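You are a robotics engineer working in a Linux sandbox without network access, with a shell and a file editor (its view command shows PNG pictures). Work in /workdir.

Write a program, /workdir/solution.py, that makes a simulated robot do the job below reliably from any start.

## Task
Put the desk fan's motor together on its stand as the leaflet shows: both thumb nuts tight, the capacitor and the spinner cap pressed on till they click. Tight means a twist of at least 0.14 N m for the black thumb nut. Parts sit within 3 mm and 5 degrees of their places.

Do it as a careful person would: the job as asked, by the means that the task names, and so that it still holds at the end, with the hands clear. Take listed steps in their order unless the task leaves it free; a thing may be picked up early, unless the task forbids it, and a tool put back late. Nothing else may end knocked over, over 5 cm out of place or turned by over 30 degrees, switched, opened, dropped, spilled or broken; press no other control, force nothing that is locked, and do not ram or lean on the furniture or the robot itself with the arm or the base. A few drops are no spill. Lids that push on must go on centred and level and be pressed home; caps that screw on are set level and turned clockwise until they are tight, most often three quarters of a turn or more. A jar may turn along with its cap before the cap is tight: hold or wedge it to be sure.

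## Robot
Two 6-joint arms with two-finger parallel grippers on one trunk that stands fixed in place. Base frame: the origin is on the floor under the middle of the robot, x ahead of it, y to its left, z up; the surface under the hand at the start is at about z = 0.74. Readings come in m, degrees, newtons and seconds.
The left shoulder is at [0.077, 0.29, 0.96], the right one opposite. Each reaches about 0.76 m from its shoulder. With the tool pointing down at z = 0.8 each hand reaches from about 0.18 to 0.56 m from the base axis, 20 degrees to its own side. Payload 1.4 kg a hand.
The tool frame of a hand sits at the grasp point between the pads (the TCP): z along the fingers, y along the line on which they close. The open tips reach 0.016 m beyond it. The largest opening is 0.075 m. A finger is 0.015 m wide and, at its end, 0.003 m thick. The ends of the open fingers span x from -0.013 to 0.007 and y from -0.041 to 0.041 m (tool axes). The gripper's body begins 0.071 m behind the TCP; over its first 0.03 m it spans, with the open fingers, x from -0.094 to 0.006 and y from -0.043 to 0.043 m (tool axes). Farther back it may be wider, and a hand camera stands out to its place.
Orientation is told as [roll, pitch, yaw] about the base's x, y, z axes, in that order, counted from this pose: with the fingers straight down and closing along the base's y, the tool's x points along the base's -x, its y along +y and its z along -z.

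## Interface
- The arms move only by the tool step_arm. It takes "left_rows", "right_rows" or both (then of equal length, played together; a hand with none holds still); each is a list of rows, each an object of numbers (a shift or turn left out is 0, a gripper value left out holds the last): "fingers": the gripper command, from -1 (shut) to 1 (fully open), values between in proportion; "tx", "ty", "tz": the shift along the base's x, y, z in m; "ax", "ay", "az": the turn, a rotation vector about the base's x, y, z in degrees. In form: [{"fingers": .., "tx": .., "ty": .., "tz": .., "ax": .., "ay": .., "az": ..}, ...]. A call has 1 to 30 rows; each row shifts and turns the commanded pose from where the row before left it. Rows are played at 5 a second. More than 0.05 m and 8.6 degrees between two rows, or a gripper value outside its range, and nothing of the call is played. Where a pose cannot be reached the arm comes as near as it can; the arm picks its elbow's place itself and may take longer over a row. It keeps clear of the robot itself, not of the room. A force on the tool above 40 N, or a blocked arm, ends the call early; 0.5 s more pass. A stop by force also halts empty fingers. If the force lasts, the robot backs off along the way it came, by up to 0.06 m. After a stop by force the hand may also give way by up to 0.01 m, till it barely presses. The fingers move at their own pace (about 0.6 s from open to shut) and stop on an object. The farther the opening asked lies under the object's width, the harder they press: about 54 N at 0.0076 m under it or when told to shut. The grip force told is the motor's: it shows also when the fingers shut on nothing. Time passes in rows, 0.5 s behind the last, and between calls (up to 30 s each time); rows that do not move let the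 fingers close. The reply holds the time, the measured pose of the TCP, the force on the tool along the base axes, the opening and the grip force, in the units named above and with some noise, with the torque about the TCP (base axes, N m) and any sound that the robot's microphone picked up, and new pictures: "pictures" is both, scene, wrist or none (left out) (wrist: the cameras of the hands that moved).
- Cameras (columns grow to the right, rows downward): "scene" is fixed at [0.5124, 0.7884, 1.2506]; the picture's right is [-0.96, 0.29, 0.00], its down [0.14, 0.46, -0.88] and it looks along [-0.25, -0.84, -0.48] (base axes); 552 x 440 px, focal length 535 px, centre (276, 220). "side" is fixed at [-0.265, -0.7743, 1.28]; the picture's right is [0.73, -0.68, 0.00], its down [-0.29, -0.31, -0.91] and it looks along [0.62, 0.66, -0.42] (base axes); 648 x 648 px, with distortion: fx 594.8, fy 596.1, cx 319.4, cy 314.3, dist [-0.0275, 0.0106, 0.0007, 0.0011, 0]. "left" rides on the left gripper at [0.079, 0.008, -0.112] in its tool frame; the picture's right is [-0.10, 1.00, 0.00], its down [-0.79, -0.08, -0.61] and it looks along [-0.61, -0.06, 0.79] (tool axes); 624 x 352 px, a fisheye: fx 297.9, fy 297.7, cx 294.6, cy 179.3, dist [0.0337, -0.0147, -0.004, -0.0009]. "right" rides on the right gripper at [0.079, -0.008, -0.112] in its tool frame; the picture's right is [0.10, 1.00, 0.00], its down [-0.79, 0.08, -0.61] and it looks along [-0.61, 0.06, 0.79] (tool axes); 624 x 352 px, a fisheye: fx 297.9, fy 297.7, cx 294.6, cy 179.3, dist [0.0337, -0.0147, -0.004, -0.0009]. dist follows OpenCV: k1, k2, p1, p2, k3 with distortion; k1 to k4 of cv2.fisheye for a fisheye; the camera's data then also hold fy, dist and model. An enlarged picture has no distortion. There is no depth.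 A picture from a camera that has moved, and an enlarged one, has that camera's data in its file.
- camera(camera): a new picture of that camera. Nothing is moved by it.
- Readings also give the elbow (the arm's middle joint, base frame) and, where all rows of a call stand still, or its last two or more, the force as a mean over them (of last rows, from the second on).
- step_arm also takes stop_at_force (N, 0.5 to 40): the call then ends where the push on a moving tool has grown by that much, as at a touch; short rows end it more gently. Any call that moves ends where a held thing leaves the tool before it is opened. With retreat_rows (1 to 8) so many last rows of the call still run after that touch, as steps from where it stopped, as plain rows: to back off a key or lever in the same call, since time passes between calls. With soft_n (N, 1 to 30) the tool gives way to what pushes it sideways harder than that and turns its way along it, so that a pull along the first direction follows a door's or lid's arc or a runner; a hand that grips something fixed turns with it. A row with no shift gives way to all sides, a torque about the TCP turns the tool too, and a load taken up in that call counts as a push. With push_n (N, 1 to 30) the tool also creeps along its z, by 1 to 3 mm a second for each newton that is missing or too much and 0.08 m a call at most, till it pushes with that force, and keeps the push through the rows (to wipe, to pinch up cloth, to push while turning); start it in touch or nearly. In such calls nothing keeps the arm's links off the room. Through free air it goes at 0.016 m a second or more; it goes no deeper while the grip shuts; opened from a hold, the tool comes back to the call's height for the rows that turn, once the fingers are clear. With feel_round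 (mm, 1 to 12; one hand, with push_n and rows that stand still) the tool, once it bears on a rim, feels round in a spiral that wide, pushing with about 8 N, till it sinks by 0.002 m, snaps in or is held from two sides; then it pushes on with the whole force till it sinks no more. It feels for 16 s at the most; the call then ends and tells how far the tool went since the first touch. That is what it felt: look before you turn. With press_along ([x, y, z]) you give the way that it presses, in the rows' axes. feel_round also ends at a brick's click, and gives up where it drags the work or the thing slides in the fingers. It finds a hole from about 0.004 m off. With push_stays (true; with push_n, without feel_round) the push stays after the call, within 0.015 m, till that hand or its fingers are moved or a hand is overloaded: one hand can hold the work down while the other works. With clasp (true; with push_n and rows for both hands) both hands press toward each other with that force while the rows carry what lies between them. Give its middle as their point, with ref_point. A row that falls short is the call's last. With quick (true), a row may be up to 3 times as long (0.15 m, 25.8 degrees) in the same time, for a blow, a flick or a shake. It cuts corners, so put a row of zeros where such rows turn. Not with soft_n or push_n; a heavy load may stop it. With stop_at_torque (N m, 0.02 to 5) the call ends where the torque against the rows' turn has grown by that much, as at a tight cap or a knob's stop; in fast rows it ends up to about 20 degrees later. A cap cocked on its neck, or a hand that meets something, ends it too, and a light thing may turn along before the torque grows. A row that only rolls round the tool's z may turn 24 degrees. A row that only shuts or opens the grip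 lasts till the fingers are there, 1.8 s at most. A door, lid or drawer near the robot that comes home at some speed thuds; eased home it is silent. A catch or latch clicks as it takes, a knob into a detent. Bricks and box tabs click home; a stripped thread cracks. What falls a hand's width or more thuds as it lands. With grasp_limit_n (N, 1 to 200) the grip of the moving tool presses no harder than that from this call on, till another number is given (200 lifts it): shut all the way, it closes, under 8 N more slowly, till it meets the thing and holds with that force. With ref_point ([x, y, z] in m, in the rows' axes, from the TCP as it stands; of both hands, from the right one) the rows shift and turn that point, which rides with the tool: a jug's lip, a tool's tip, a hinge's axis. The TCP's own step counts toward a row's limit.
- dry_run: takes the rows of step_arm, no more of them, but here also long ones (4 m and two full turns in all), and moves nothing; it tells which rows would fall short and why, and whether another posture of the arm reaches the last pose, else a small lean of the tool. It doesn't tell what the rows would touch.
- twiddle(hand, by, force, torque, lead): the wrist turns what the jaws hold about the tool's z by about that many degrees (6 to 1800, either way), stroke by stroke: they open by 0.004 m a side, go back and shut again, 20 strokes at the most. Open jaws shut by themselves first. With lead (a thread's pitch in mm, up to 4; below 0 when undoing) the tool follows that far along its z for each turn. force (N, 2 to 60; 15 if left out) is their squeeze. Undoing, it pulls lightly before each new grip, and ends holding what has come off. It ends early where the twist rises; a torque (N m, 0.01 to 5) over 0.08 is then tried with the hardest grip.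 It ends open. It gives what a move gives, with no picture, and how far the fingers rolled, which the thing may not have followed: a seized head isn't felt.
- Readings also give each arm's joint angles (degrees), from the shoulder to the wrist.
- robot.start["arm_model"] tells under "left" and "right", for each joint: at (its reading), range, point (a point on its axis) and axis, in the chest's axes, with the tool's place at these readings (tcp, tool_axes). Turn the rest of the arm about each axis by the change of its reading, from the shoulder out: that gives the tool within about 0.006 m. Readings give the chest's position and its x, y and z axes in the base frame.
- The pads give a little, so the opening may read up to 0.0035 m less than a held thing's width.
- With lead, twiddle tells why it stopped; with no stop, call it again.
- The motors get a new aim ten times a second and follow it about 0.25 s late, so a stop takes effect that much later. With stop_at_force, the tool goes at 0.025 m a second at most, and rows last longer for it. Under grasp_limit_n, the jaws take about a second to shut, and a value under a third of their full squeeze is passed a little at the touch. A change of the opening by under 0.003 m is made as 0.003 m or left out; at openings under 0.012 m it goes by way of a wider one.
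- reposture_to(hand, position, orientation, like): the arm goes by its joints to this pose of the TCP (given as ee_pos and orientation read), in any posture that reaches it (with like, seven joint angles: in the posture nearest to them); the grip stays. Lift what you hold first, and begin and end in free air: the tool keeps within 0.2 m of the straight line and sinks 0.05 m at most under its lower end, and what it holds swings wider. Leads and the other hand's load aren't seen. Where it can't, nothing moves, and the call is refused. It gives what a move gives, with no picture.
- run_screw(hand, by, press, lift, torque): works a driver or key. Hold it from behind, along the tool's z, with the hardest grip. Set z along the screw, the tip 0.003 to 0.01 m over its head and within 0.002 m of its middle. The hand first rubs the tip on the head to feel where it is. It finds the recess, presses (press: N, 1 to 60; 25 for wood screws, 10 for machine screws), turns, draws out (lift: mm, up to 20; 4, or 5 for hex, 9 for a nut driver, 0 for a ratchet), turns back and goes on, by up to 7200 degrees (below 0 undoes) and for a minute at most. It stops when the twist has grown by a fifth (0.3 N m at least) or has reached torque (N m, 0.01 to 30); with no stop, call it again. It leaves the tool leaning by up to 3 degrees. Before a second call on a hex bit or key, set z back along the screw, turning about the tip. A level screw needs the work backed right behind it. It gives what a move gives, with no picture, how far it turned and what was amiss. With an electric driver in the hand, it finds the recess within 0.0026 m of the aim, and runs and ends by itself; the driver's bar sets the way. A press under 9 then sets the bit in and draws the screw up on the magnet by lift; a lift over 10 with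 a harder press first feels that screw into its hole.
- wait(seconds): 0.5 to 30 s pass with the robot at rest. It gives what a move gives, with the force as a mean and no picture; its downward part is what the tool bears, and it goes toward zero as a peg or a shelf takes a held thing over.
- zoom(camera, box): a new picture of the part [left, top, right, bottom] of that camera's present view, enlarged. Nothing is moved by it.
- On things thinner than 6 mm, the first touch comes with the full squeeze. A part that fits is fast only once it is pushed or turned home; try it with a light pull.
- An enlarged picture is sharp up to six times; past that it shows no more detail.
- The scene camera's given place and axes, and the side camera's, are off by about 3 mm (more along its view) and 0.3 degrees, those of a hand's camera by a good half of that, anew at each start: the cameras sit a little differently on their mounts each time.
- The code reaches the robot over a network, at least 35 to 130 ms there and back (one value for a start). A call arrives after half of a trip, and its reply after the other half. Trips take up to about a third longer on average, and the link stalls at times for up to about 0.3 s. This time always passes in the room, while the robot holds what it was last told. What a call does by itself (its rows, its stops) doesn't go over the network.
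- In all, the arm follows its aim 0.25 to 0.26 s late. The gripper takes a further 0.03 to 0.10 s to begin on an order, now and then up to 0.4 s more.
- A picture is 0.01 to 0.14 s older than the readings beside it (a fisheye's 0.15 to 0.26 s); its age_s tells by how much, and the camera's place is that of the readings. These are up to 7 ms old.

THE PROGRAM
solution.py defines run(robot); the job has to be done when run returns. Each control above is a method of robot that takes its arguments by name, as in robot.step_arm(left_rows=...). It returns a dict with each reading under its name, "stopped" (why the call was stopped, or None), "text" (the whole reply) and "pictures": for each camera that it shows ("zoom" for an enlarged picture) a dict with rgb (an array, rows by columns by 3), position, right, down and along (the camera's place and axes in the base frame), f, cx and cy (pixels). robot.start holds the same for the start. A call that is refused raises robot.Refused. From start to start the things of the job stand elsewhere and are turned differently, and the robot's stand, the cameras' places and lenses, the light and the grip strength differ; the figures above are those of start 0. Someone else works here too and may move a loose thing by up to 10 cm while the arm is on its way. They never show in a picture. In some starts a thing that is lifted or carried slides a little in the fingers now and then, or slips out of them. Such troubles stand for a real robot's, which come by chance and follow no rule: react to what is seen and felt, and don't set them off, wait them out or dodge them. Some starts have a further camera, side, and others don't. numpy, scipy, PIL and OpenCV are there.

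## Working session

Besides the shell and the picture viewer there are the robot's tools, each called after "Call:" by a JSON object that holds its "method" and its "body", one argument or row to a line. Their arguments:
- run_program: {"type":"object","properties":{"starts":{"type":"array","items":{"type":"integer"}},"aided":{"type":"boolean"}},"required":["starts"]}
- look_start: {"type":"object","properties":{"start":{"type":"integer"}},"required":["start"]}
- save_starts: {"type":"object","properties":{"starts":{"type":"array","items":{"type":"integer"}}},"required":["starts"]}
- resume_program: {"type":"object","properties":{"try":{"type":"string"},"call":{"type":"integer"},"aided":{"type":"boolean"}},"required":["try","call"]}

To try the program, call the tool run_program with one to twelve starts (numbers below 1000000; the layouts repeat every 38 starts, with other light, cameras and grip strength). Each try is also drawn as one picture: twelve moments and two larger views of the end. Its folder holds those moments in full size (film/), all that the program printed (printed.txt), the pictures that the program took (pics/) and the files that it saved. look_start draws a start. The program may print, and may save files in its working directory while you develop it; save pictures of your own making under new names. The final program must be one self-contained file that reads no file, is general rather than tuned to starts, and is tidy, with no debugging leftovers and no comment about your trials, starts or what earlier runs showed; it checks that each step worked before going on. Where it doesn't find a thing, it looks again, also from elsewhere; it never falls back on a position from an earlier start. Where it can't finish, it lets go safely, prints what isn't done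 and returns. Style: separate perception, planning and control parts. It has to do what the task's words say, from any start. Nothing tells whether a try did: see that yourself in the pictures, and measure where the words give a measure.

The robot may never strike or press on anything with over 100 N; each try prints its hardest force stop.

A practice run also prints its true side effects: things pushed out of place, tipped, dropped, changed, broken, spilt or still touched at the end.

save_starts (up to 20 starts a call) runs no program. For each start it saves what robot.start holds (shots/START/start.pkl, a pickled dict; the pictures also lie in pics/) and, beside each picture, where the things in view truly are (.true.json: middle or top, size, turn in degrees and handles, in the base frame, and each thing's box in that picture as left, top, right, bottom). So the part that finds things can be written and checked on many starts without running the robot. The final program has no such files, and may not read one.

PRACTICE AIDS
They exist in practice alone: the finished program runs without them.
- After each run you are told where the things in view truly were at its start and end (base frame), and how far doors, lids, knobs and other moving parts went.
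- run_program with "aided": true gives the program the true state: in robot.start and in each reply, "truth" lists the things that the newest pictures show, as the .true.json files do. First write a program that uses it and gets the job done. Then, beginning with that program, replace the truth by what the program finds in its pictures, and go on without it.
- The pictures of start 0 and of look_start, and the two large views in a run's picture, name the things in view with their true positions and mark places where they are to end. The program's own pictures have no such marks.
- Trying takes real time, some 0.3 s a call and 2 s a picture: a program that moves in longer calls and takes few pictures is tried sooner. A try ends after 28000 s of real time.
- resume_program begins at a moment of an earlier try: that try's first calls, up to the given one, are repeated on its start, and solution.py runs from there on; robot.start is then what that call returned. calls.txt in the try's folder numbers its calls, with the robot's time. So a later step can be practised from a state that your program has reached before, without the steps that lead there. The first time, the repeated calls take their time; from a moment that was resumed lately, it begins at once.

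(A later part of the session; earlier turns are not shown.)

Call:
{"method": "run_program", "body": {
  "starts": [0],
  "aided": true
}}

```text
start 0: the program ran to its end; ended at 1 s after 9 calls; force stops 0; side effects: none; picture: runs/003_start0/film.png
truly, at the start (base frame, m): blue motor stand middle [0.4, -0.017, 0.783], turned 69.0 degrees; bronze bush middle [0.361, 0.157, 0.756], turned 90.0 degrees; wound stator middle [0.252, -0.223, 0.763], turned 100.0 degrees; rotor with its shaft middle [0.455, 0.225, 0.804], turned -90.0 degrees; red fibre collar middle [0.433, 0.322, 0.746], turned -2.0 degrees; front motor shell middle [0.2, -0.393, 0.755], turned -174.0 degrees; teal fan blade middle [0.427, -0.38, 0.761], turned 163.0 degrees; black thumb nut middle [0.373, 0.288, 0.754], turned 81.0 degrees; black thumb nut middle [0.325, 0.189, 0.754], turned -90.0 degrees; yellow run capacitor middle [0.26, 0.189, 0.76], turned -90.0 degrees; white spinner cap middle [0.224, 0.306, 0.754], turned 163.0 degrees; small fan parts board middle [0.36, 0.225, 0.752], turned -90.0 degrees; large fan parts board middle [0.365, -0.339, 0.744], turned -94.0 degrees; fan motor leaflet middle [0.651, -0.118, 0.873], turned -91.0 degrees; red t-shirt middle [0.641, 0.239, 0.772], its own corners (two of the hem, then the upper outer ends) [[0.637, 0.318, 0.741], [0.645, 0.246, 0.741], [0.543, 0.19, 0.741], [0.718, 0.294, 0.741]], the middle of its top edge [0.619, 0.155, 0.745], 20% lying open; steel test chassis middle [0.53, 0.1, 1.391], turned -90.0 degrees
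truly, at the end (base frame, m): blue motor stand middle [0.4, -0.017, 0.783], turned 69.0 degrees; bronze bush middle [0.361, 0.157, 0.756], turned 90.0 degrees; wound stator middle [0.252, -0.223, 0.763], turned 100.0 degrees; rotor with its shaft middle [0.455, 0.225, 0.804], turned -90.0 degrees; red fibre collar middle [0.433, 0.322, 0.746], turned -2.0 degrees; front motor shell middle [0.2, -0.393, 0.755], turned -174.0 degrees; teal fan blade middle [0.427, -0.38, 0.761], turned 163.0 degrees; black thumb nut middle [0.373, 0.288, 0.754], turned 81.0 degrees; black thumb nut middle [0.325, 0.189, 0.754], turned -90.0 degrees; yellow run capacitor middle [0.26, 0.189, 0.76], turned -90.0 degrees; white spinner cap middle [0.224, 0.306, 0.754], turned 163.0 degrees; small fan parts board middle [0.36, 0.225, 0.752], turned -90.0 degrees; large fan parts board middle [0.365, -0.339, 0.744], turned -94.0 degrees; fan motor leaflet middle [0.651, -0.118, 0.873], turned -91.0 degrees; red t-shirt middle [0.641, 0.239, 0.772], its own corners (two of the hem, then the upper outer ends) [[0.637, 0.318, 0.741], [0.645, 0.246, 0.741], [0.543, 0.19, 0.741], [0.718, 0.294, 0.741]], the middle of its top edge [0.619, 0.155, 0.745], 20% lying open; steel test chassis middle [0.53, 0.1, 1.391], turned -90.0 degrees
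48, 648, 3)} 2.69 times; it has an f, cx and cy of its own
{'position': array([-0.265 , -0.7743,  1.28  ]), 'right': array([ 0.7319, -0.6814,  0.    ]), 'down': array([-0.2854, -0.3065, -0.9081]), 'along': array([ 0.6188,  0.6646, -0.4188]), 'f': 3845.8, 'cx': -197.9, 'cy': 804.4, 'age_s': 0.082, 'rgb': (648, 648, 3)} 6.47 times; it has an f, cx and cy of its own
{'position': array([-0.265 , -0.7743,  1.28  ]), 'right': array([ 0.7319, -0.6814,  0.    ]), 'down': array([-0.2854, -0.3065, -0.9081]), 'along': array([ 0.6188,  0.6646, -0.4188]), 'f': 3477.5, 'cx': -705.3, 'cy': 671.6, 'age_s': 0.078, 'rgb': (648, 648, 3)} 5.85 times; it has an f, cx and cy of its own
{'position': array([-0.265 , -0.7743,  1.28  ]), 'right': array([ 0.7319, -0.6814,  0.    ]), 'down': array([-0.2854, -0.3065, -0.9081]), 'along': array([ 0.6188,  0.6646, -0.4188]), 'f': 3501.2, 'cx': -33.1, 'cy': 320.0, 'age_s': 0.074, 'rgb': (648, 648, 3)} 5.89 times; it has an f, cx and cy of its own
{'position': array([-0.265 , -0.7743,  1.28  ]), 'right': array([ 0.7319, -0.6814,  0.    ]), 'down': array([-0.2854, -0.3065, -0.9081]), 'along': array([ 0.6188,  0.6646, -0.4188]), 'f': 3490.6, 'cx': -531.8, 'cy': 202.7, 'age_s': 0.094, 'rgb': (648, 648, 3)} 5.87 times; it has an f, cx and cy of its own
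{'position': array([-0.265 , -0.7743,  1.28  ]), 'right': array([ 0.7319, -0.6814,  0.    ]), 'down': array([-0.2854, -0.3065, -0.9081]), 'along': array([ 0.6188,  0.6646, -0.4188]), 'f': 4281.5, 'cx': 355.5, 'cy': 175.0, 'age_s': 0.08, 'rgb': (648, 648, 3)} 7.20 times; it has an f, cx and cy of its own
{'position': array([0.2223, 0.1494, 1.0967]), 'right': array([ 0.0987,  0.995 , -0.0137]), 'down': array([ 0.7792, -0.0688,  0.623 ]), 'along': array([ 0.619 , -0.0722, -0.7821]), 'f': 1136.5, 'cx': 834.6, 'cy': 491.6, 'age_s': 0.186, 'rgb': (624, 624, 3)} 3.82 times; it has an f, cx and cy of its own
{'position': array([0.5124, 0.7884, 1.2506]), 'right': array([-0.9577,  0.2877,  0.    ]), 'down': array([ 0.1376,  0.4583, -0.8781]), 'along': array([-0.2526, -0.841 , -0.4785]), 'f': 2352.2, 'cx': 610.4, 'cy': 132.0, 'age_s': 0.073, 'rgb': (440, 552, 3)} 4.40 times; it has an f, cx and cy of its own
{'position': array([0.5124, 0.7884, 1.2506]), 'right': array([-0.9577,  0.2877,  0.    ]), 'down': array([ 0.1376,  0.4583, -0.8781]), 'along': array([-0.2526, -0.841 , -0.4785]), 'f': 1229.5, 'cx': 289.8, 'cy': -66.0, 'age_s': 0.092, 'rgb': (440, 552, 3)} 2.30 times; it has an f, cx and cy of its own
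```

```bash
cd /workdir && find runs | head -50; cat runs/003_start0/printed.txt | head -3; cat runs/003_start0/calls.txt
```

```text
runs
runs/003_start0
runs/003_start0/film
runs/003_start0/film/01_0s.png
runs/003_start0/film/06_1s.png
runs/003_start0/film/03_0s.png
runs/003_start0/film/08_1s.png
runs/003_start0/film/11_1s.png
runs/003_start0/film/02_0s.png
runs/003_start0/film/00_0s.png
runs/003_start0/film/04_0s.png
runs/003_start0/film/07_1s.png
runs/003_start0/film/10_1s.png
runs/003_start0/film/05_0s.png
runs/003_start0/film/09_1s.png
runs/003_start0/calls.txt
runs/003_start0/solution.py
runs/003_start0/printed.txt
runs/003_start0/pics
runs/003_start0/pics/007_zoom.json
runs/003_start0/pics/004_zoom.png
runs/003_start0/pics/008_zoom.png
runs/003_start0/pics/000_scene.png
runs/003_start0/pics/003_zoom.json
runs/003_start0/pics/005_zoom.png
runs/003_start0/pics/000_left.json
runs/003_start0/pics/000_left.png
runs/003_start0/pics/002_zoom.json
runs/003_start0/pics/000_scene.json
runs/003_start0/pics/007_zoom.png
runs/003_start0/pics/008_zoom.json
runs/003_start0/pics/009_zoom.png
runs/003_start0/pics/000_right.png
runs/003_start0/pics/001_zoom.png
runs/003_start0/pics/001_zoom.json
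runs/003_start0/pics/006_zoom.json
runs/003_start0/pics/006_zoom.png
runs/003_start0/pics/004_zoom.json
runs/003_start0/pics/000_side.json
runs/003_start0/pics/003_zoom.png
runs/003_start0/pics/009_zoom.json
runs/003_start0/pics/002_zoom.png
runs/003_start0/pics/005_zoom.json
runs/003_start0/pics/000_right.json
runs/003_start0/pics/000_side.png
runs/003_start0/film.png
['Refused', '_answer', '_n', 'start']
{'position': array([-0.265 , -0.7743,  1.28  ]), 'right': array([ 0.7319, -0.6814,  0.    ]), 'down': array([-0.2854, -0.3065, -0.9081]), 'along': array([ 0.6188,  0.6646, -0.4188]), 'f': 1598.9, 'cx': -1.7, 'cy': 410.0, 'age_s': 0.066, 'rgb': (648, 648, 3)} 2.69 times; it has an f, cx and cy of its own
{'position': array([-0.265 , -0.7743,  1.28  ]), 'right': array([ 0.7319, -0.6814,  0.    ]), 'down': array([-0.2854, -0.3065, -0.9081]), 'along': array([ 0.6188,  0.6646, -0.4188]), 'f': 3845.8, 'cx': -197.9, 'cy': 804.4, 'age_s': 0.082, 'rgb': (648, 648, 3)} 6.47 times; it has an f, cx and cy of its own
1 0.1 s zoom
2 0.3 s zoom
3 0.4 s zoom
4 0.5 s zoom
5 0.7 s zoom
6 0.8 s zoom
7 0.9 s zoom
8 1.0 s zoom
9 1.1 s zoom
```

View /workdir/runs/003_start0/pics/001_zoom.png

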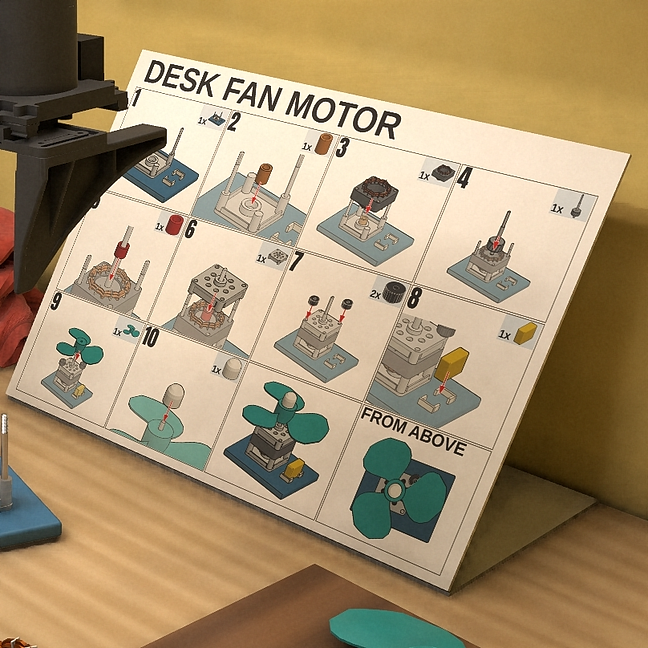

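View /workdir/runs/003_start0/pics/002_zoom.png

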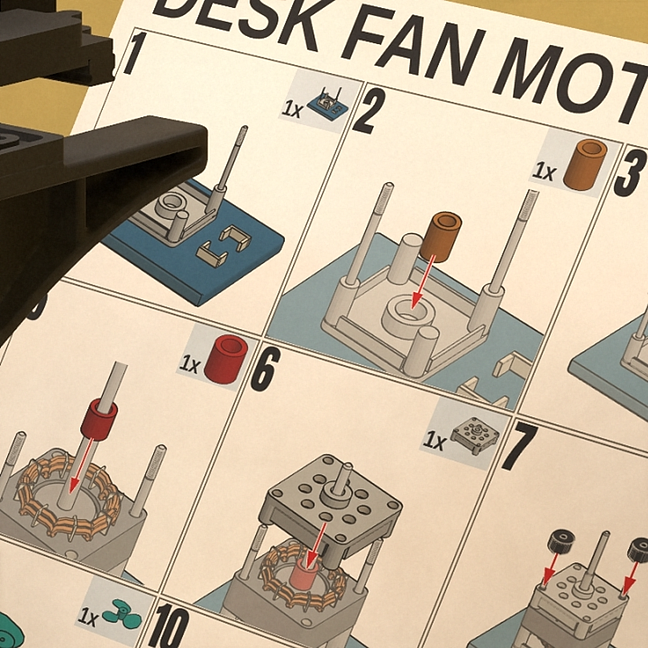

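View /workdir/runs/003_start0/pics/003_zoom.png

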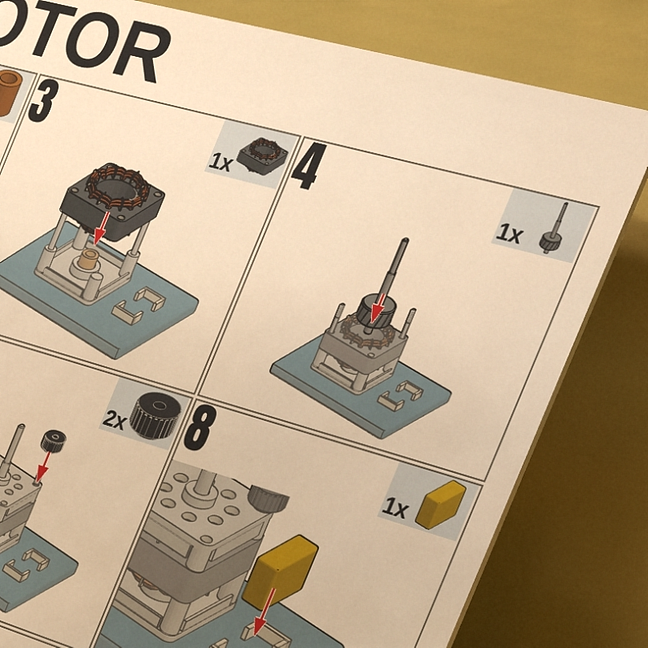

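View /workdir/runs/003_start0/pics/004_zoom.png

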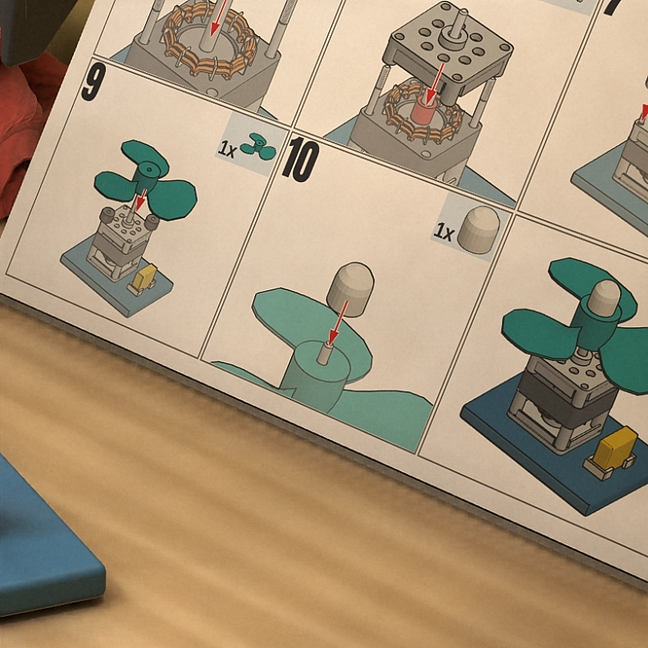

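View /workdir/runs/003_start0/pics/005_zoom.png

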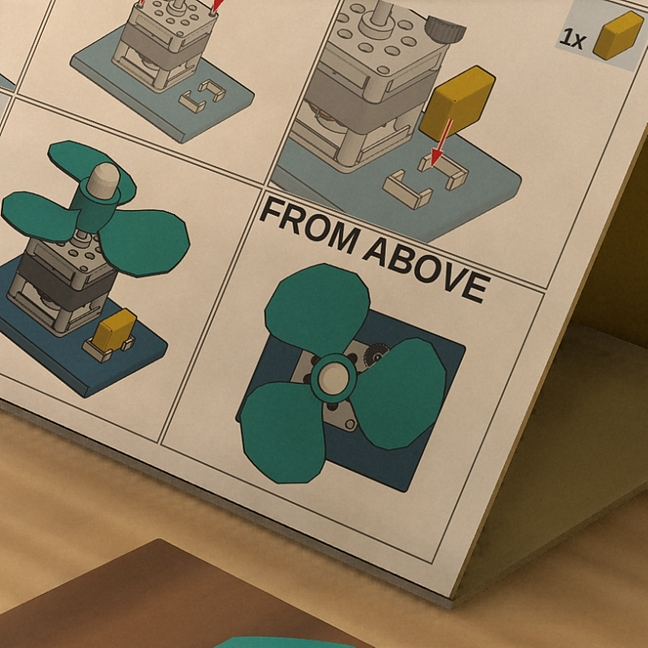

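View /workdir/runs/003_start0/film.png

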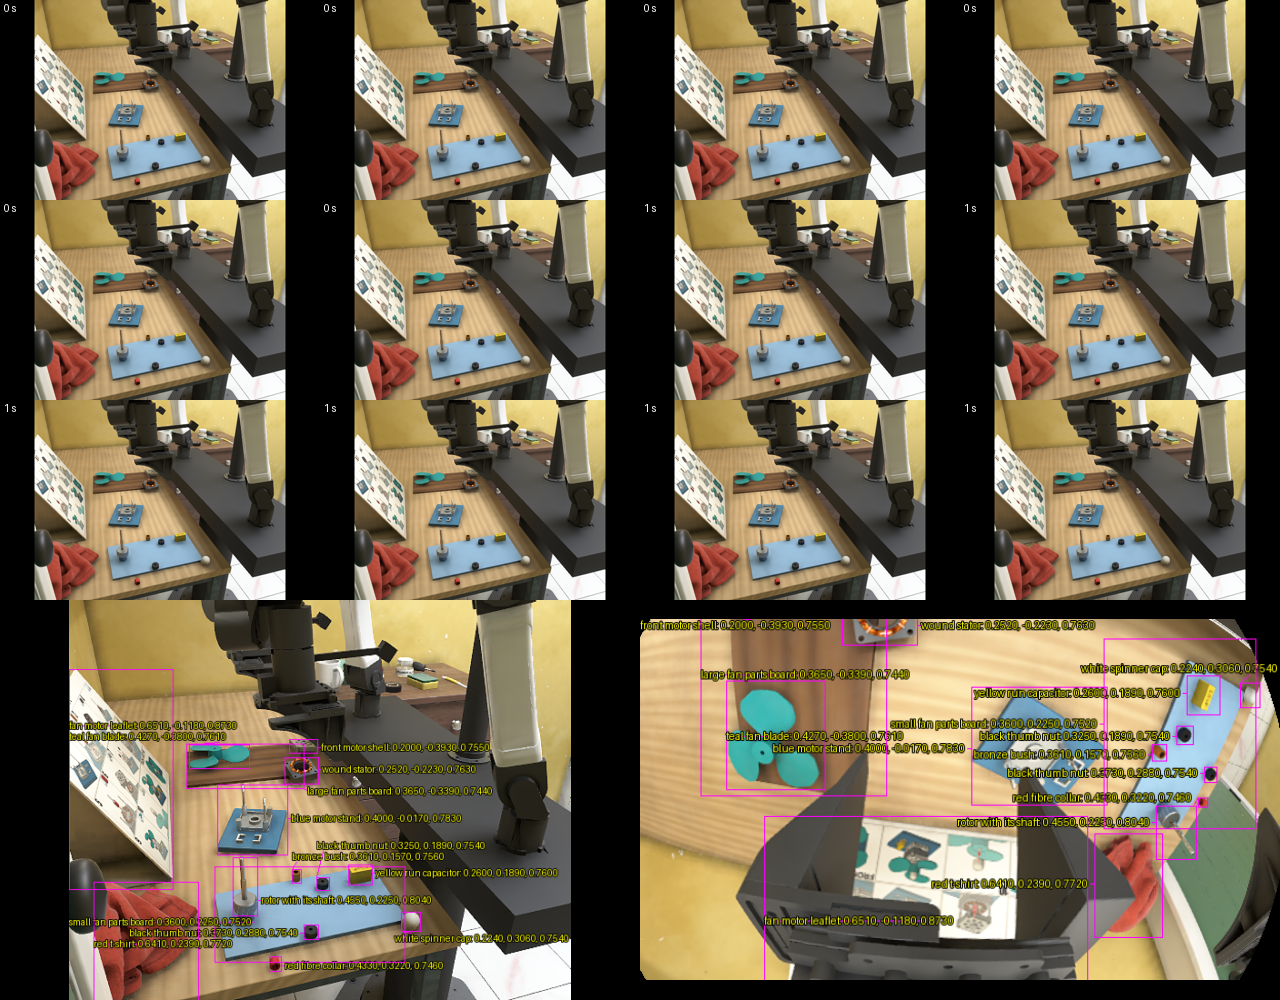

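```bash
cd /workdir && cat > dev/summ2.py <<'E'
import json,glob,pickle,os,collections
D=collections.defaultdict(list)
for s in range(38):
    th={}
    for c in ['scene','side','left','right']:
        d=json.load(open(f'shots/{s}/pics/000_{c}.true.json'))
        for t in d['things']:
            th[(t['name'],tuple(t.get('centre',[])))]=t
    for t in th.values(): D[t['name']].append((s,t))
for n,L in D.items():
    print('##',n,len(L), L[0][1].get('size'))
    if n in ('blue motor stand','bronze bush','wound stator','rotor with its shaft','red fibre collar','front motor shell','teal fan blade','black thumb nut','yellow run capacitor','white spinner cap','fan motor leaflet'):
        print('; '.join(f"{s}:({t['centre'][0]:.2f},{t['centre'][1]:.2f},{t['centre'][2]:.3f}) y{t['yaw']:.0f} t{t['tilt']}" for s,t in L))
    else:
        print('; '.join(f"{s}:({t['centre'][0]:.2f},{t['centre'][1]:.2f})" for s,t in L if 'centre' in t))
E
python3 dev/summ2.py
```

```text
## blue motor stand 38 [0.145, 0.11, 0.086]
0:(0.40,-0.02,0.783) y69 t0; 1:(0.42,0.08,0.783) y-57 t0; 2:(0.44,-0.07,0.783) y125 t0; 3:(0.55,0.12,0.783) y-10 t0; 4:(0.54,-0.00,0.783) y-84 t0; 5:(0.39,0.11,0.783) y-33 t0; 6:(0.40,-0.01,0.783) y33 t0; 7:(0.53,0.05,0.783) y-45 t0; 8:(0.33,-0.15,0.783) y149 t0; 9:(0.52,0.07,0.783) y-152 t0; 10:(0.50,-0.05,0.783) y-21 t0; 11:(0.49,-0.00,0.783) y166 t0; 12:(0.38,0.09,0.783) y176 t0; 13:(0.54,-0.02,0.783) y-119 t0; 14:(0.43,-0.08,0.783) y-130 t0; 15:(0.47,-0.15,0.783) y-18 t0; 16:(0.49,-0.08,0.783) y114 t0; 17:(0.44,0.09,0.783) y78 t0; 18:(0.51,0.03,0.783) y-17 t0; 19:(0.45,0.07,0.783) y-176 t0; 20:(0.43,0.04,0.783) y-175 t0; 21:(0.54,0.02,0.783) y108 t0; 22:(0.57,0.02,0.783) y-88 t0; 23:(0.58,-0.01,0.783) y106 t0; 24:(0.47,-0.02,0.783) y-123 t0; 25:(0.43,0.04,0.783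) y-20 t0; 26:(0.48,0.05,0.783) y68 t0; 27:(0.50,0.13,0.783) y-41 t0; 28:(0.56,-0.08,0.783) y-90 t0; 29:(0.54,-0.08,0.783) y-46 t0; 30:(0.49,0.09,0.783) y108 t0; 31:(0.45,0.04,0.783) y-47 t0; 32:(0.53,-0.06,0.783) y24 t0; 33:(0.58,0.09,0.783) y-28 t0; 34:(0.44,-0.02,0.783) y10 t0; 35:(0.45,0.05,0.783) y-145 t0; 36:(0.53,0.01,0.783) y-163 t0; 37:(0.51,0.03,0.783) y-172 t0
## bronze bush 38 [0.014, 0.014, 0.016]
0:(0.36,0.16,0.756) y90 t0; 1:(0.50,0.26,0.756) y151 t0; 2:(0.45,0.21,0.756) y88 t0; 3:(0.61,0.28,0.756) y27 t0; 4:(0.48,0.29,0.756) y149 t0; 5:(0.37,0.24,0.747) y-179 t90; 6:(0.51,0.30,0.747) y-86 t90; 7:(0.54,0.32,0.756) y-111 t0; 8:(0.47,0.14,0.756) y-76 t0; 9:(0.49,0.27,0.756) y-3 t0; 10:(0.49,0.26,0.756) y-88 t0; 11:(0.60,0.30,0.748) y-164 t0; 12:(0.36,0.22,0.756) y-60 t0; 13:(0.64,0.33,0.756) y-70 t0; 14:(0.47,0.28,0.756) y75 t0; 15:(0.48,0.26,0.747) y0 t90; 16:(0.60,0.20,0.748) y-149 t0; 17:(0.26,0.31,0.748) y-148 t0; 18:(0.61,0.30,0.747) y-93 t90; 19:(0.56,0.28,0.747) y94 t90; 20:(0.51,0.29,0.747) y-87 t90; 21:(0.66,0.28,0.747) y-88 t90; 22:(0.63,0.37,0.756) y139 t0; 23:(0.66,0.35,0.748) y-117 t0; 24:(0.42,0.22,0.756) y-144 t0; 25:(0.49,0.40,0.748) y-50 t0; 26:(0.46,0.34,0.756) y8 t0; 27:(0.54,0.27,0.756) y55 t0; 28:(0.62,0.24,0.756) y80 t0; 29:(0.54,0.28,0.756) y39 t0; 30:(0.33,0.25,0.748) y121 t0; 31:(0.43,0.32,0.756) y159 t0; 32:(0.55,0.11,0.756) y-59 t0; 33:(0.51,0.32,0.756) y-178 t0; 34:(0.40,0.34,0.756) y-173 t0; 35:(0.53,0.33,0.756) y-5 t0; 36:(0.35,0.20,0.748) y-27 t0; 37:(0.57,0.28,0.756) y-35 t0
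## wound stator 38 [0.062, 0.062, 0.034]
0:(0.25,-0.22,0.763) y100 t15; 1:(0.35,-0.12,0.763) y-172 t14; 2:(0.32,-0.27,0.765) y-88 t0; 3:(0.39,-0.12,0.765) y171 t0; 4:(0.40,-0.13,0.765) y79 t0; 5:(0.25,-0.10,0.762) y71 t11; 6:(0.26,-0.19,0.765) y164 t0; 7:(0.41,-0.14,0.765) y-112 t0; 8:(0.41,-0.30,0.765) y-97 t0; 9:(0.47,-0.17,0.765) y-180 t0; 10:(0.43,-0.20,0.762) y-13 t12; 11:(0.54,-0.24,0.765) y51 t0; 12:(0.27,-0.24,0.765) y-112 t0; 13:(0.42,-0.20,0.765) y73 t0; 14:(0.32,-0.27,0.765) y12 t0; 15:(0.32,-0.34,0.765) y-93 t0; 16:(0.36,-0.30,0.765) y86 t0; 17:(0.29,-0.18,0.765) y-10 t0; 18:(0.37,-0.12,0.765) y-73 t0; 19:(0.31,-0.17,0.765) y-90 t0; 20:(0.25,-0.10,0.761) y168 t10; 21:(0.42,-0.16,0.761) y22 t10; 22:(0.39,-0.13,0.763) y-175 t14; 23:(0.47,-0.14,0.763) y-80 t15; 24:(0.32,-0.22,0.763) y58 t15; 25:(0.34,-0.13,0.765) y177 t0; 26:(0.31,-0.18,0.765) y70 t0; 27:(0.34,-0.17,0.765) y-60 t0; 28:(0.43,-0.31,0.765) y-92 t0; 29:(0.43,-0.28,0.765) y-83 t0; 30:(0.35,-0.10,0.762) y-160 t12; 31:(0.34,-0.13,0.765) y160 t0; 32:(0.37,-0.32,0.765) y55 t0; 33:(0.40,-0.14,0.765) y26 t0; 34:(0.26,-0.19,0.765) y70 t0; 35:(0.29,-0.16,0.762) y-135 t13; 36:(0.37,-0.15,0.762) y161 t12; 37:(0.56,-0.13,0.765) y-98 t0
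## rotor with its shaft 38 [0.034, 0.034, 0.105]
0:(0.46,0.23,0.804) y-90 t0; 1:(0.48,0.33,0.804) y-87 t0; 2:(0.51,0.23,0.804) y-90 t0; 3:(0.60,0.33,0.804) y-90 t0; 4:(0.60,0.33,0.804) y-90 t0; 5:(0.46,0.33,0.804) y-90 t0; 6:(0.46,0.33,0.804) y-90 t0; 7:(0.60,0.33,0.804) y-90 t0; 8:(0.46,0.18,0.804) y-89 t0; 9:(0.56,0.33,0.804) y-90 t0; 10:(0.56,0.22,0.804) y-88 t0; 11:(0.56,0.23,0.804) y-90 t0; 12:(0.46,0.27,0.804) y-94 t0; 13:(0.61,0.27,0.804) y-90 t0; 14:(0.51,0.23,0.804) y-90 t0; 15:(0.51,0.17,0.804) y-90 t0; 16:(0.56,0.17,0.804) y-90 t0; 17:(0.51,0.28,0.804) y-90 t0; 18:(0.56,0.33,0.804) y-90 t0; 19:(0.51,0.33,0.804) y-90 t0; 20:(0.46,0.33,0.804) y-90 t0; 21:(0.60,0.28,0.804) y-90 t0; 22:(0.60,0.33,0.804) y-90 t0; 23:(0.60,0.28,0.804) y-90 t0; 24:(0.51,0.23,0.804) y-90 t0; 25:(0.51,0.33,0.804) y-90 t0; 26:(0.51,0.28,0.804) y-90 t0; 27:(0.56,0.33,0.804) y-90 t0; 28:(0.60,0.17,0.804) y-90 t0; 29:(0.60,0.23,0.804) y-90 t0; 30:(0.56,0.33,0.804) y-90 t0; 31:(0.51,0.32,0.804) y-87 t0; 32:(0.56,0.17,0.804) y-90 t0; 33:(0.58,0.33,0.804) y-89 t0; 34:(0.46,0.28,0.804) y-90 t0; 35:(0.51,0.28,0.804) y-90 t0; 36:(0.56,0.28,0.804) y-90 t0; 37:(0.55,0.34,0.804) y-90 t0
## red fibre collar 38 [0.014, 0.014, 0.011]
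0:(0.43,0.32,0.746) y-2 t90; 1:(0.47,0.41,0.746) y-177 t90; 2:(0.44,0.16,0.753) y-170 t0; 3:(0.51,0.30,0.753) y-7 t0; 4:(0.57,0.38,0.753) y79 t0; 5:(0.35,0.33,0.753) y-172 t0; 6:(0.46,0.39,0.753) y-12 t0; 7:(0.65,0.26,0.745) y-46 t0; 8:(0.38,0.11,0.753) y-141 t0; 9:(0.57,0.28,0.753) y-110 t0; 10:(0.56,0.18,0.753) y119 t0; 11:(0.32,0.15,0.745) y40 t0; 12:(0.44,0.32,0.753) y8 t0; 13:(0.63,0.21,0.753) y-124 t0; 14:(0.28,0.15,0.745) y-150 t0; 15:(0.52,0.22,0.753) y32 t0; 16:(0.59,0.11,0.753) y-48 t0; 17:(0.50,0.21,0.753) y46 t0; 18:(0.49,0.25,0.745) y-143 t0; 19:(0.49,0.38,0.753) y-155 t0; 20:(0.48,0.38,0.753) y119 t0; 21:(0.63,0.33,0.753) y89 t0; 22:(0.59,0.28,0.753) y-19 t0; 23:(0.55,0.23,0.753) y26 t0; 24:(0.49,0.19,0.753) y167 t0; 25:(0.47,0.37,0.753) y41 t0; 26:(0.44,0.27,0.753) y0 t0; 27:(0.61,0.37,0.746) y-87 t90; 28:(0.55,0.09,0.746) y-4 t90; 29:(0.56,0.14,0.746) y-177 t90; 30:(0.46,0.32,0.753) y-99 t0; 31:(0.52,0.27,0.753) y-105 t0; 32:(0.51,0.11,0.753) y-31 t0; 33:(0.58,0.37,0.753) y-151 t0; 34:(0.49,0.23,0.753) y-60 t0; 35:(0.46,0.33,0.753) y11 t0; 36:(0.54,0.21,0.753) y-36 t0; 37:(0.48,0.28,0.753) y145 t0
## front motor shell 38 [0.062, 0.062, 0.021]
0:(0.20,-0.39,0.755) y-174 t9; 1:(0.22,-0.29,0.756) y-113 t9; 2:(0.29,-0.40,0.756) y-78 t9; 3:(0.42,-0.29,0.758) y11 t0; 4:(0.39,-0.31,0.756) y30 t9; 5:(0.21,-0.29,0.755) y89 t9; 6:(0.22,-0.31,0.755) y-81 t6; 7:(0.37,-0.32,0.755) y134 t9; 8:(0.22,-0.37,0.755) y93 t9; 9:(0.32,-0.34,0.755) y125 t6; 10:(0.33,-0.45,0.755) y-42 t6; 11:(0.34,-0.39,0.758) y-87 t0; 12:(0.28,-0.38,0.758) y-78 t0; 13:(0.37,-0.29,0.755) y176 t9; 14:(0.33,-0.41,0.758) y-88 t0; 15:(0.29,-0.45,0.758) y82 t0; 16:(0.34,-0.48,0.755) y175 t9; 17:(0.30,-0.36,0.756) y-81 t9; 18:(0.34,-0.31,0.755) y-178 t6; 19:(0.25,-0.31,0.755) y70 t6; 20:(0.21,-0.29,0.755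) y176 t9; 21:(0.37,-0.37,0.755) y20 t9; 22:(0.36,-0.32,0.755) y144 t9; 23:(0.34,-0.30,0.755) y1 t9; 24:(0.32,-0.37,0.758) y-123 t0; 25:(0.27,-0.27,0.755) y-74 t6; 26:(0.29,-0.37,0.755) y162 t9; 27:(0.30,-0.30,0.755) y-150 t6; 28:(0.43,-0.46,0.755) y-98 t9; 29:(0.40,-0.44,0.755) y128 t6; 30:(0.31,-0.35,0.755) y123 t6; 31:(0.28,-0.34,0.755) y-72 t6; 32:(0.33,-0.41,0.755) y4 t9; 33:(0.36,-0.25,0.755) y4 t9; 34:(0.26,-0.33,0.758) y107 t0; 35:(0.32,-0.37,0.755) y87 t9; 36:(0.34,-0.39,0.755) y62 t8; 37:(0.32,-0.27,0.755) y40 t8
## teal fan blade 38 [0.153, 0.158, 0.026]
0:(0.43,-0.38,0.761) y163 t0; 1:(0.41,-0.28,0.761) y8 t0; 2:(0.47,-0.42,0.759) y-23 t10; 3:(0.56,-0.21,0.761) y-87 t0; 4:(0.57,-0.30,0.761) y-177 t0; 5:(0.43,-0.26,0.761) y80 t0; 6:(0.42,-0.24,0.761) y101 t0; 7:(0.56,-0.31,0.761) y41 t0; 8:(0.41,-0.44,0.761) y84 t0; 9:(0.54,-0.31,0.761) y8 t0; 10:(0.48,-0.42,0.761) y-89 t0; 11:(0.52,-0.39,0.761) y99 t0; 12:(0.43,-0.31,0.761) y-178 t0; 13:(0.56,-0.32,0.761) y-98 t0; 14:(0.47,-0.32,0.761) y78 t0; 15:(0.47,-0.48,0.761) y-40 t0; 16:(0.49,-0.36,0.761) y6 t0; 17:(0.47,-0.24,0.761) y159 t0; 18:(0.46,-0.27,0.761) y-85 t0; 19:(0.46,-0.19,0.761) y-73 t0; 20:(0.40,-0.32,0.761) y-144 t0; 21:(0.53,-0.37,0.761) y160 t0; 22:(0.55,-0.29,0.761) y-82 t0; 23:(0.48,-0.29,0.761) y-91 t0; 24:(0.47,-0.36,0.761) y-180 t0; 25:(0.46,-0.20,0.761) y-97 t0; 26:(0.45,-0.24,0.761) y-170 t0; 27:(0.49,-0.19,0.761) y-78 t0; 28:(0.57,-0.37,0.761) y-92 t0; 29:(0.57,-0.29,0.761) y-6 t0; 30:(0.50,-0.29,0.761) y147 t0; 31:(0.46,-0.24,0.761) y-95 t0; 32:(0.53,-0.48,0.761) y-32 t0; 33:(0.57,-0.27,0.761) y22 t0; 34:(0.42,-0.31,0.761) y-164 t0; 35:(0.47,-0.21,0.761) y-175 t0; 36:(0.52,-0.27,0.761) y106 t0; 37:(0.52,-0.29,0.761) y-179 t0
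## black thumb nut 76 [0.02, 0.02, 0.013]
0:(0.37,0.29,0.754) y81 t0; 0:(0.33,0.19,0.754) y-90 t0; 1:(0.37,0.39,0.754) y28 t0; 1:(0.30,0.32,0.754) y108 t0; 2:(0.28,0.30,0.748) y-152 t23; 2:(0.35,0.18,0.754) y-1 t0; 3:(0.38,0.37,0.754) y105 t0; 3:(0.44,0.27,0.754) y-79 t0; 4:(0.50,0.38,0.754) y-17 t0; 4:(0.45,0.24,0.749) y-179 t90; 5:(0.36,0.41,0.749) y126 t48; 5:(0.28,0.32,0.754) y-91 t0; 6:(0.34,0.36,0.754) y146 t0; 6:(0.30,0.32,0.754) y-122 t0; 7:(0.42,0.35,0.754) y3 t0; 7:(0.47,0.33,0.754) y-131 t0; 8:(0.31,0.27,0.749) y-8 t90; 8:(0.33,0.14,0.754) y-89 t0; 9:(0.32,0.35,0.748) y51 t26; 9:(0.40,0.32,0.754) y140 t0; 10:(0.42,0.30,0.746) y-152 t0; 10:(0.43,0.18,0.754) y-88 t0; 11:(0.41,0.29,0.754) y12 t0; 11:(0.43,0.22,0.754) y82 t0; 12:(0.21,0.35,0.746) y-40 t0; 12:(0.22,0.24,0.746) y84 t0; 13:(0.48,0.31,0.754) y-90 t0; 13:(0.48,0.24,0.754) y-90 t0; 14:(0.35,0.26,0.754) y-15 t0; 14:(0.37,0.22,0.754) y31 t0; 15:(0.34,0.25,0.748) y-97 t24; 15:(0.34,0.14,0.754) y-172 t0; 16:(0.43,0.25,0.748) y-126 t21; 16:(0.32,0.15,0.748) y168 t25; 17:(0.39,0.36,0.746) y27 t0; 17:(0.38,0.24,0.754) y-90 t0; 18:(0.37,0.40,0.748) y-83 t21; 18:(0.41,0.33,0.754) y92 t0; 19:(0.36,0.39,0.754) y-46 t0; 19:(0.36,0.29,0.754) y-107 t0; 20:(0.33,0.36,0.754) y-90 t0; 20:(0.22,0.31,0.748) y-131 t22; 21:(0.39,0.30,0.754) y-44 t0; 21:(0.36,0.22,0.749) y92 t90; 22:(0.38,0.36,0.754) y-173 t0; 22:(0.41,0.26,0.754) y137 t0; 23:(0.35,0.36,0.746) y66 t0; 23:(0.47,0.27,0.754) y132 t0; 24:(0.34,0.30,0.748) y149 t22; 24:(0.32,0.20,0.754) y-21 t0; 25:(0.38,0.36,0.754) y-90 t0; 25:(0.36,0.26,0.754) y-48 t0; 26:(0.34,0.33,0.754) y17 t0; 26:(0.35,0.24,0.754) y-54 t0; 27:(0.47,0.41,0.746) y-66 t0; 27:(0.41,0.31,0.754) y69 t0; 28:(0.45,0.26,0.746) y28 t0; 28:(0.40,0.11,0.754) y42 t0; 29:(0.36,0.26,0.746) y-170 t0; 29:(0.47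,0.19,0.754) y-90 t0; 30:(0.40,0.40,0.748) y-73 t26; 30:(0.37,0.33,0.754) y-167 t0; 31:(0.26,0.37,0.746) y-121 t0; 31:(0.29,0.27,0.754) y44 t0; 32:(0.37,0.25,0.748) y72 t23; 32:(0.41,0.16,0.754) y137 t0; 33:(0.48,0.38,0.754) y43 t0; 33:(0.46,0.29,0.754) y-89 t0; 34:(0.21,0.34,0.746) y147 t0; 34:(0.29,0.27,0.754) y-77 t0; 35:(0.40,0.31,0.754) y-165 t0; 35:(0.36,0.22,0.754) y149 t0; 36:(0.46,0.34,0.754) y11 t0; 36:(0.43,0.21,0.754) y111 t0; 37:(0.42,0.38,0.754) y-90 t0; 37:(0.31,0.29,0.749) y86 t90
## yellow run capacitor 38 [0.014, 0.036, 0.025]
0:(0.26,0.19,0.760) y-90 t0; 1:(0.28,0.28,0.760) y-87 t0; 2:(0.30,0.20,0.755) y-20 t90; 3:(0.39,0.27,0.755) y-162 t90; 4:(0.40,0.32,0.755) y10 t90; 5:(0.30,0.28,0.755) y-57 t90; 6:(0.20,0.30,0.751) y162 t90; 7:(0.44,0.25,0.754) y-90 t92; 8:(0.28,0.18,0.755) y-20 t90; 9:(0.43,0.26,0.755) y-101 t90; 10:(0.31,0.19,0.747) y35 t90; 11:(0.38,0.18,0.755) y16 t90; 12:(0.27,0.26,0.755) y-20 t90; 13:(0.39,0.24,0.755) y-170 t90; 14:(0.29,0.21,0.755) y153 t90; 15:(0.29,0.17,0.755) y24 t90; 16:(0.40,0.12,0.755) y-124 t90; 17:(0.26,0.21,0.751) y-171 t70; 18:(0.41,0.26,0.755) y-102 t90; 19:(0.31,0.26,0.755) y-89 t90; 20:(0.22,0.26,0.753) y-180 t92; 21:(0.43,0.21,0.755) y-65 t90; 22:(0.39,0.32,0.755) y148 t90; 23:(0.38,0.26,0.755) y180 t90; 24:(0.26,0.18,0.752) y-180 t105; 25:(0.30,0.30,0.755) y-13 t90; 26:(0.30,0.21,0.755) y-59 t90; 27:(0.34,0.31,0.755) y73 t90; 28:(0.46,0.11,0.755) y-90 t90; 29:(0.36,0.15,0.747) y122 t90; 30:(0.36,0.29,0.760) y-90 t0; 31:(0.33,0.27,0.755) y-30 t90; 32:(0.34,0.16,0.755) y42 t90; 33:(0.42,0.27,0.755) y-82 t90; 34:(0.26,0.24,0.760) y-90 t0; 35:(0.27,0.27,0.752) y180 t61; 36:(0.36,0.24,0.760) y-90 t0; 37:(0.37,0.27,0.755) y-97 t90
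## white spinner cap 38 [0.024, 0.024, 0.021]
0:(0.22,0.31,0.754) y163 t27; 1:(0.26,0.42,0.751) y88 t163; 2:(0.29,0.26,0.758) y-15 t0; 3:(0.48,0.41,0.754) y-128 t24; 4:(0.33,0.40,0.752) y-2 t86; 5:(0.36,0.36,0.758) y2 t0; 6:(0.28,0.38,0.758) y162 t0; 7:(0.38,0.35,0.758) y87 t0; 8:(0.22,0.25,0.754) y132 t23; 9:(0.37,0.41,0.754) y-177 t23; 10:(0.35,0.26,0.758) y-9 t0; 11:(0.33,0.26,0.758) y-169 t0; 12:(0.30,0.34,0.758) y-94 t0; 13:(0.43,0.34,0.758) y-84 t0; 14:(0.37,0.31,0.754) y-6 t24; 15:(0.26,0.24,0.750) y87 t0; 16:(0.34,0.24,0.758) y-58 t0; 17:(0.33,0.34,0.758) y-17 t0; 18:(0.47,0.37,0.758) y-161 t0; 19:(0.28,0.37,0.758) y147 t0; 20:(0.32,0.41,0.754) y66 t24; 21:(0.45,0.35,0.755) y155 t29; 22:(0.42,0.39,0.758) y46 t0; 23:(0.40,0.30,0.758) y20 t0; 24:(0.26,0.30,0.750) y173 t0; 25:(0.33,0.37,0.758) y-55 t0; 26:(0.26,0.33,0.754) y-23 t26; 27:(0.45,0.35,0.758) y61 t0; 28:(0.41,0.23,0.758) y-91 t0; 29:(0.49,0.25,0.758) y62 t0; 30:(0.44,0.37,0.758) y-23 t0; 31:(0.41,0.37,0.758) y-146 t0; 32:(0.40,0.20,0.758) y37 t0; 33:(0.44,0.38,0.758) y93 t0; 34:(0.19,0.30,0.751) y40 t180; 35:(0.31,0.35,0.755) y53 t29; 36:(0.38,0.29,0.758) y11 t0; 37:(0.33,0.40,0.758) y-167 t0
## small fan parts board 38 [0.14, 0.27, 0.024]
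0:(0.36,0.23); 1:(0.38,0.33); 2:(0.41,0.23); 3:(0.51,0.33); 4:(0.51,0.33); 5:(0.36,0.33); 6:(0.36,0.33); 7:(0.51,0.33); 8:(0.37,0.18); 9:(0.46,0.33); 10:(0.47,0.22); 11:(0.46,0.23); 12:(0.37,0.27); 13:(0.52,0.27); 14:(0.41,0.23); 15:(0.41,0.17); 16:(0.46,0.17); 17:(0.41,0.28); 18:(0.46,0.33); 19:(0.41,0.33); 20:(0.36,0.33); 21:(0.51,0.28); 22:(0.51,0.33); 23:(0.51,0.28); 24:(0.41,0.23); 25:(0.41,0.33); 26:(0.41,0.28); 27:(0.46,0.33); 28:(0.51,0.17); 29:(0.51,0.23); 30:(0.46,0.33); 31:(0.41,0.32); 32:(0.46,0.17); 33:(0.49,0.33); 34:(0.36,0.28); 35:(0.41,0.28); 36:(0.46,0.28); 37:(0.46,0.34)
## large fan parts board 38 [0.2, 0.29, 0.008]
0:(0.36,-0.34); 1:(0.36,-0.23); 2:(0.42,-0.31); 3:(0.51,-0.20); 4:(0.51,-0.21); 5:(0.36,-0.22); 6:(0.36,-0.22); 7:(0.51,-0.23); 8:(0.37,-0.38); 9:(0.46,-0.22); 10:(0.44,-0.32); 11:(0.46,-0.32); 12:(0.37,-0.31); 13:(0.52,-0.30); 14:(0.42,-0.35); 15:(0.42,-0.39); 16:(0.44,-0.38); 17:(0.41,-0.27); 18:(0.47,-0.20); 19:(0.41,-0.22); 20:(0.36,-0.22); 21:(0.51,-0.28); 22:(0.49,-0.25); 23:(0.49,-0.25); 24:(0.41,-0.34); 25:(0.41,-0.19); 26:(0.41,-0.28); 27:(0.46,-0.20); 28:(0.53,-0.36); 29:(0.51,-0.32); 30:(0.44,-0.23); 31:(0.42,-0.23); 32:(0.47,-0.39); 33:(0.51,-0.22); 34:(0.35,-0.26); 35:(0.41,-0.27); 36:(0.46,-0.27); 37:(0.47,-0.21)
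## fan motor leaflet 13 [0.42, 0.193, 0.265]
0:(0.65,-0.12,0.873) y-91 t0; 1:(0.64,0.00,0.873) y-92 t0; 2:(0.69,-0.10,0.873) y-92 t0; 5:(0.65,-0.00,0.873) y-90 t0; 6:(0.64,0.00,0.873) y-88 t0; 8:(0.65,-0.19,0.873) y-90 t0; 12:(0.64,-0.06,0.873) y-89 t0; 15:(0.69,-0.17,0.873) y-90 t0; 19:(0.70,-0.04,0.873) y-89 t0; 20:(0.62,-0.03,0.873) y-90 t0; 26:(0.69,-0.04,0.873) y-88 t0; 31:(0.69,-0.02,0.873) y-89 t0; 34:(0.65,-0.05,0.873) y-90 t0
## red t-shirt 10 None
0:(0.64,0.24); 1:(0.64,0.34); 5:(0.64,0.34); 6:(0.64,0.34); 12:(0.64,0.29); 17:(0.69,0.29); 20:(0.64,0.34); 31:(0.69,0.34); 34:(0.64,0.29); 35:(0.69,0.29)
## steel test chassis 4 [0.3, 0.15, 0.062]
0:(0.53,0.10); 12:(0.53,0.15); 19:(0.58,0.20); 34:(0.53,0.15)
## mug 4 [0.116, 0.078, 0.095]
3:(0.17,-0.61); 22:(0.17,-0.61); 23:(0.17,-0.66); 35:(0.07,-0.66)
## green water bowl 3 [0.156, 0.152, 0.056]
3:(0.08,-0.73); 22:(0.08,-0.73); 23:(0.08,-0.78)
## insulating tape 1 [0.062, 0.062, 0.019]
22:(-0.03,-0.57)
```

```bash
cd /workdir && cat > dev/mont.py <<'E'
import sys
from PIL import Image, ImageDraw
def mont(files,out,cols,w=None,labels=None):
    ims=[Image.open(f).convert('RGB') if isinstance(f,str) else (f if isinstance(f,Image.Image) else Image.fromarray(f)) for f in files]
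    if w: ims=[i.resize((w,int(i.height*w/i.width)),Image.LANCZOS) for i in ims]
    W=max(i.width for i in ims);H=max(i.height for i in ims)
    rows=(len(ims)+cols-1)//cols
    M=Image.new('RGB',(W*cols,H*rows))
    d=ImageDraw.Draw(M)
    for k,i in enumerate(ims):
        M.paste(i,((k%cols)*W,(k//cols)*H))
        l=labels[k] if labels else (files[k].split('/')[-1] if isinstance(files[k],str) else str(k))
        d.rectangle([(k%cols)*W,(k//cols)*H,(k%cols)*W+6*len(l)+4,(k//cols)*H+12],fill=(0,0,0))
        d.text(((k%cols)*W+2,(k//cols)*H),l,fill=(255,255,0))
    M.save(out)
if __name__=='__main__':
    mont(sys.argv[4:],sys.argv[1],int(sys.argv[2]),int(sys.argv[3]) or None)
E
python3 -c "
import sys; sys.path.insert(0,'dev')
from mont import mont
mont([f'shots/{s}/pics/000_scene.png' for s in range(1,13)],'v/m1.png',4,460,[str(s) for s in range(1,13)])
mont([f'shots/{s}/pics/000_side.png' for s in range(1,13)],'v/m2.png',4,460,[str(s) for s in range(1,13)])
"
```

```text
(no output)
```

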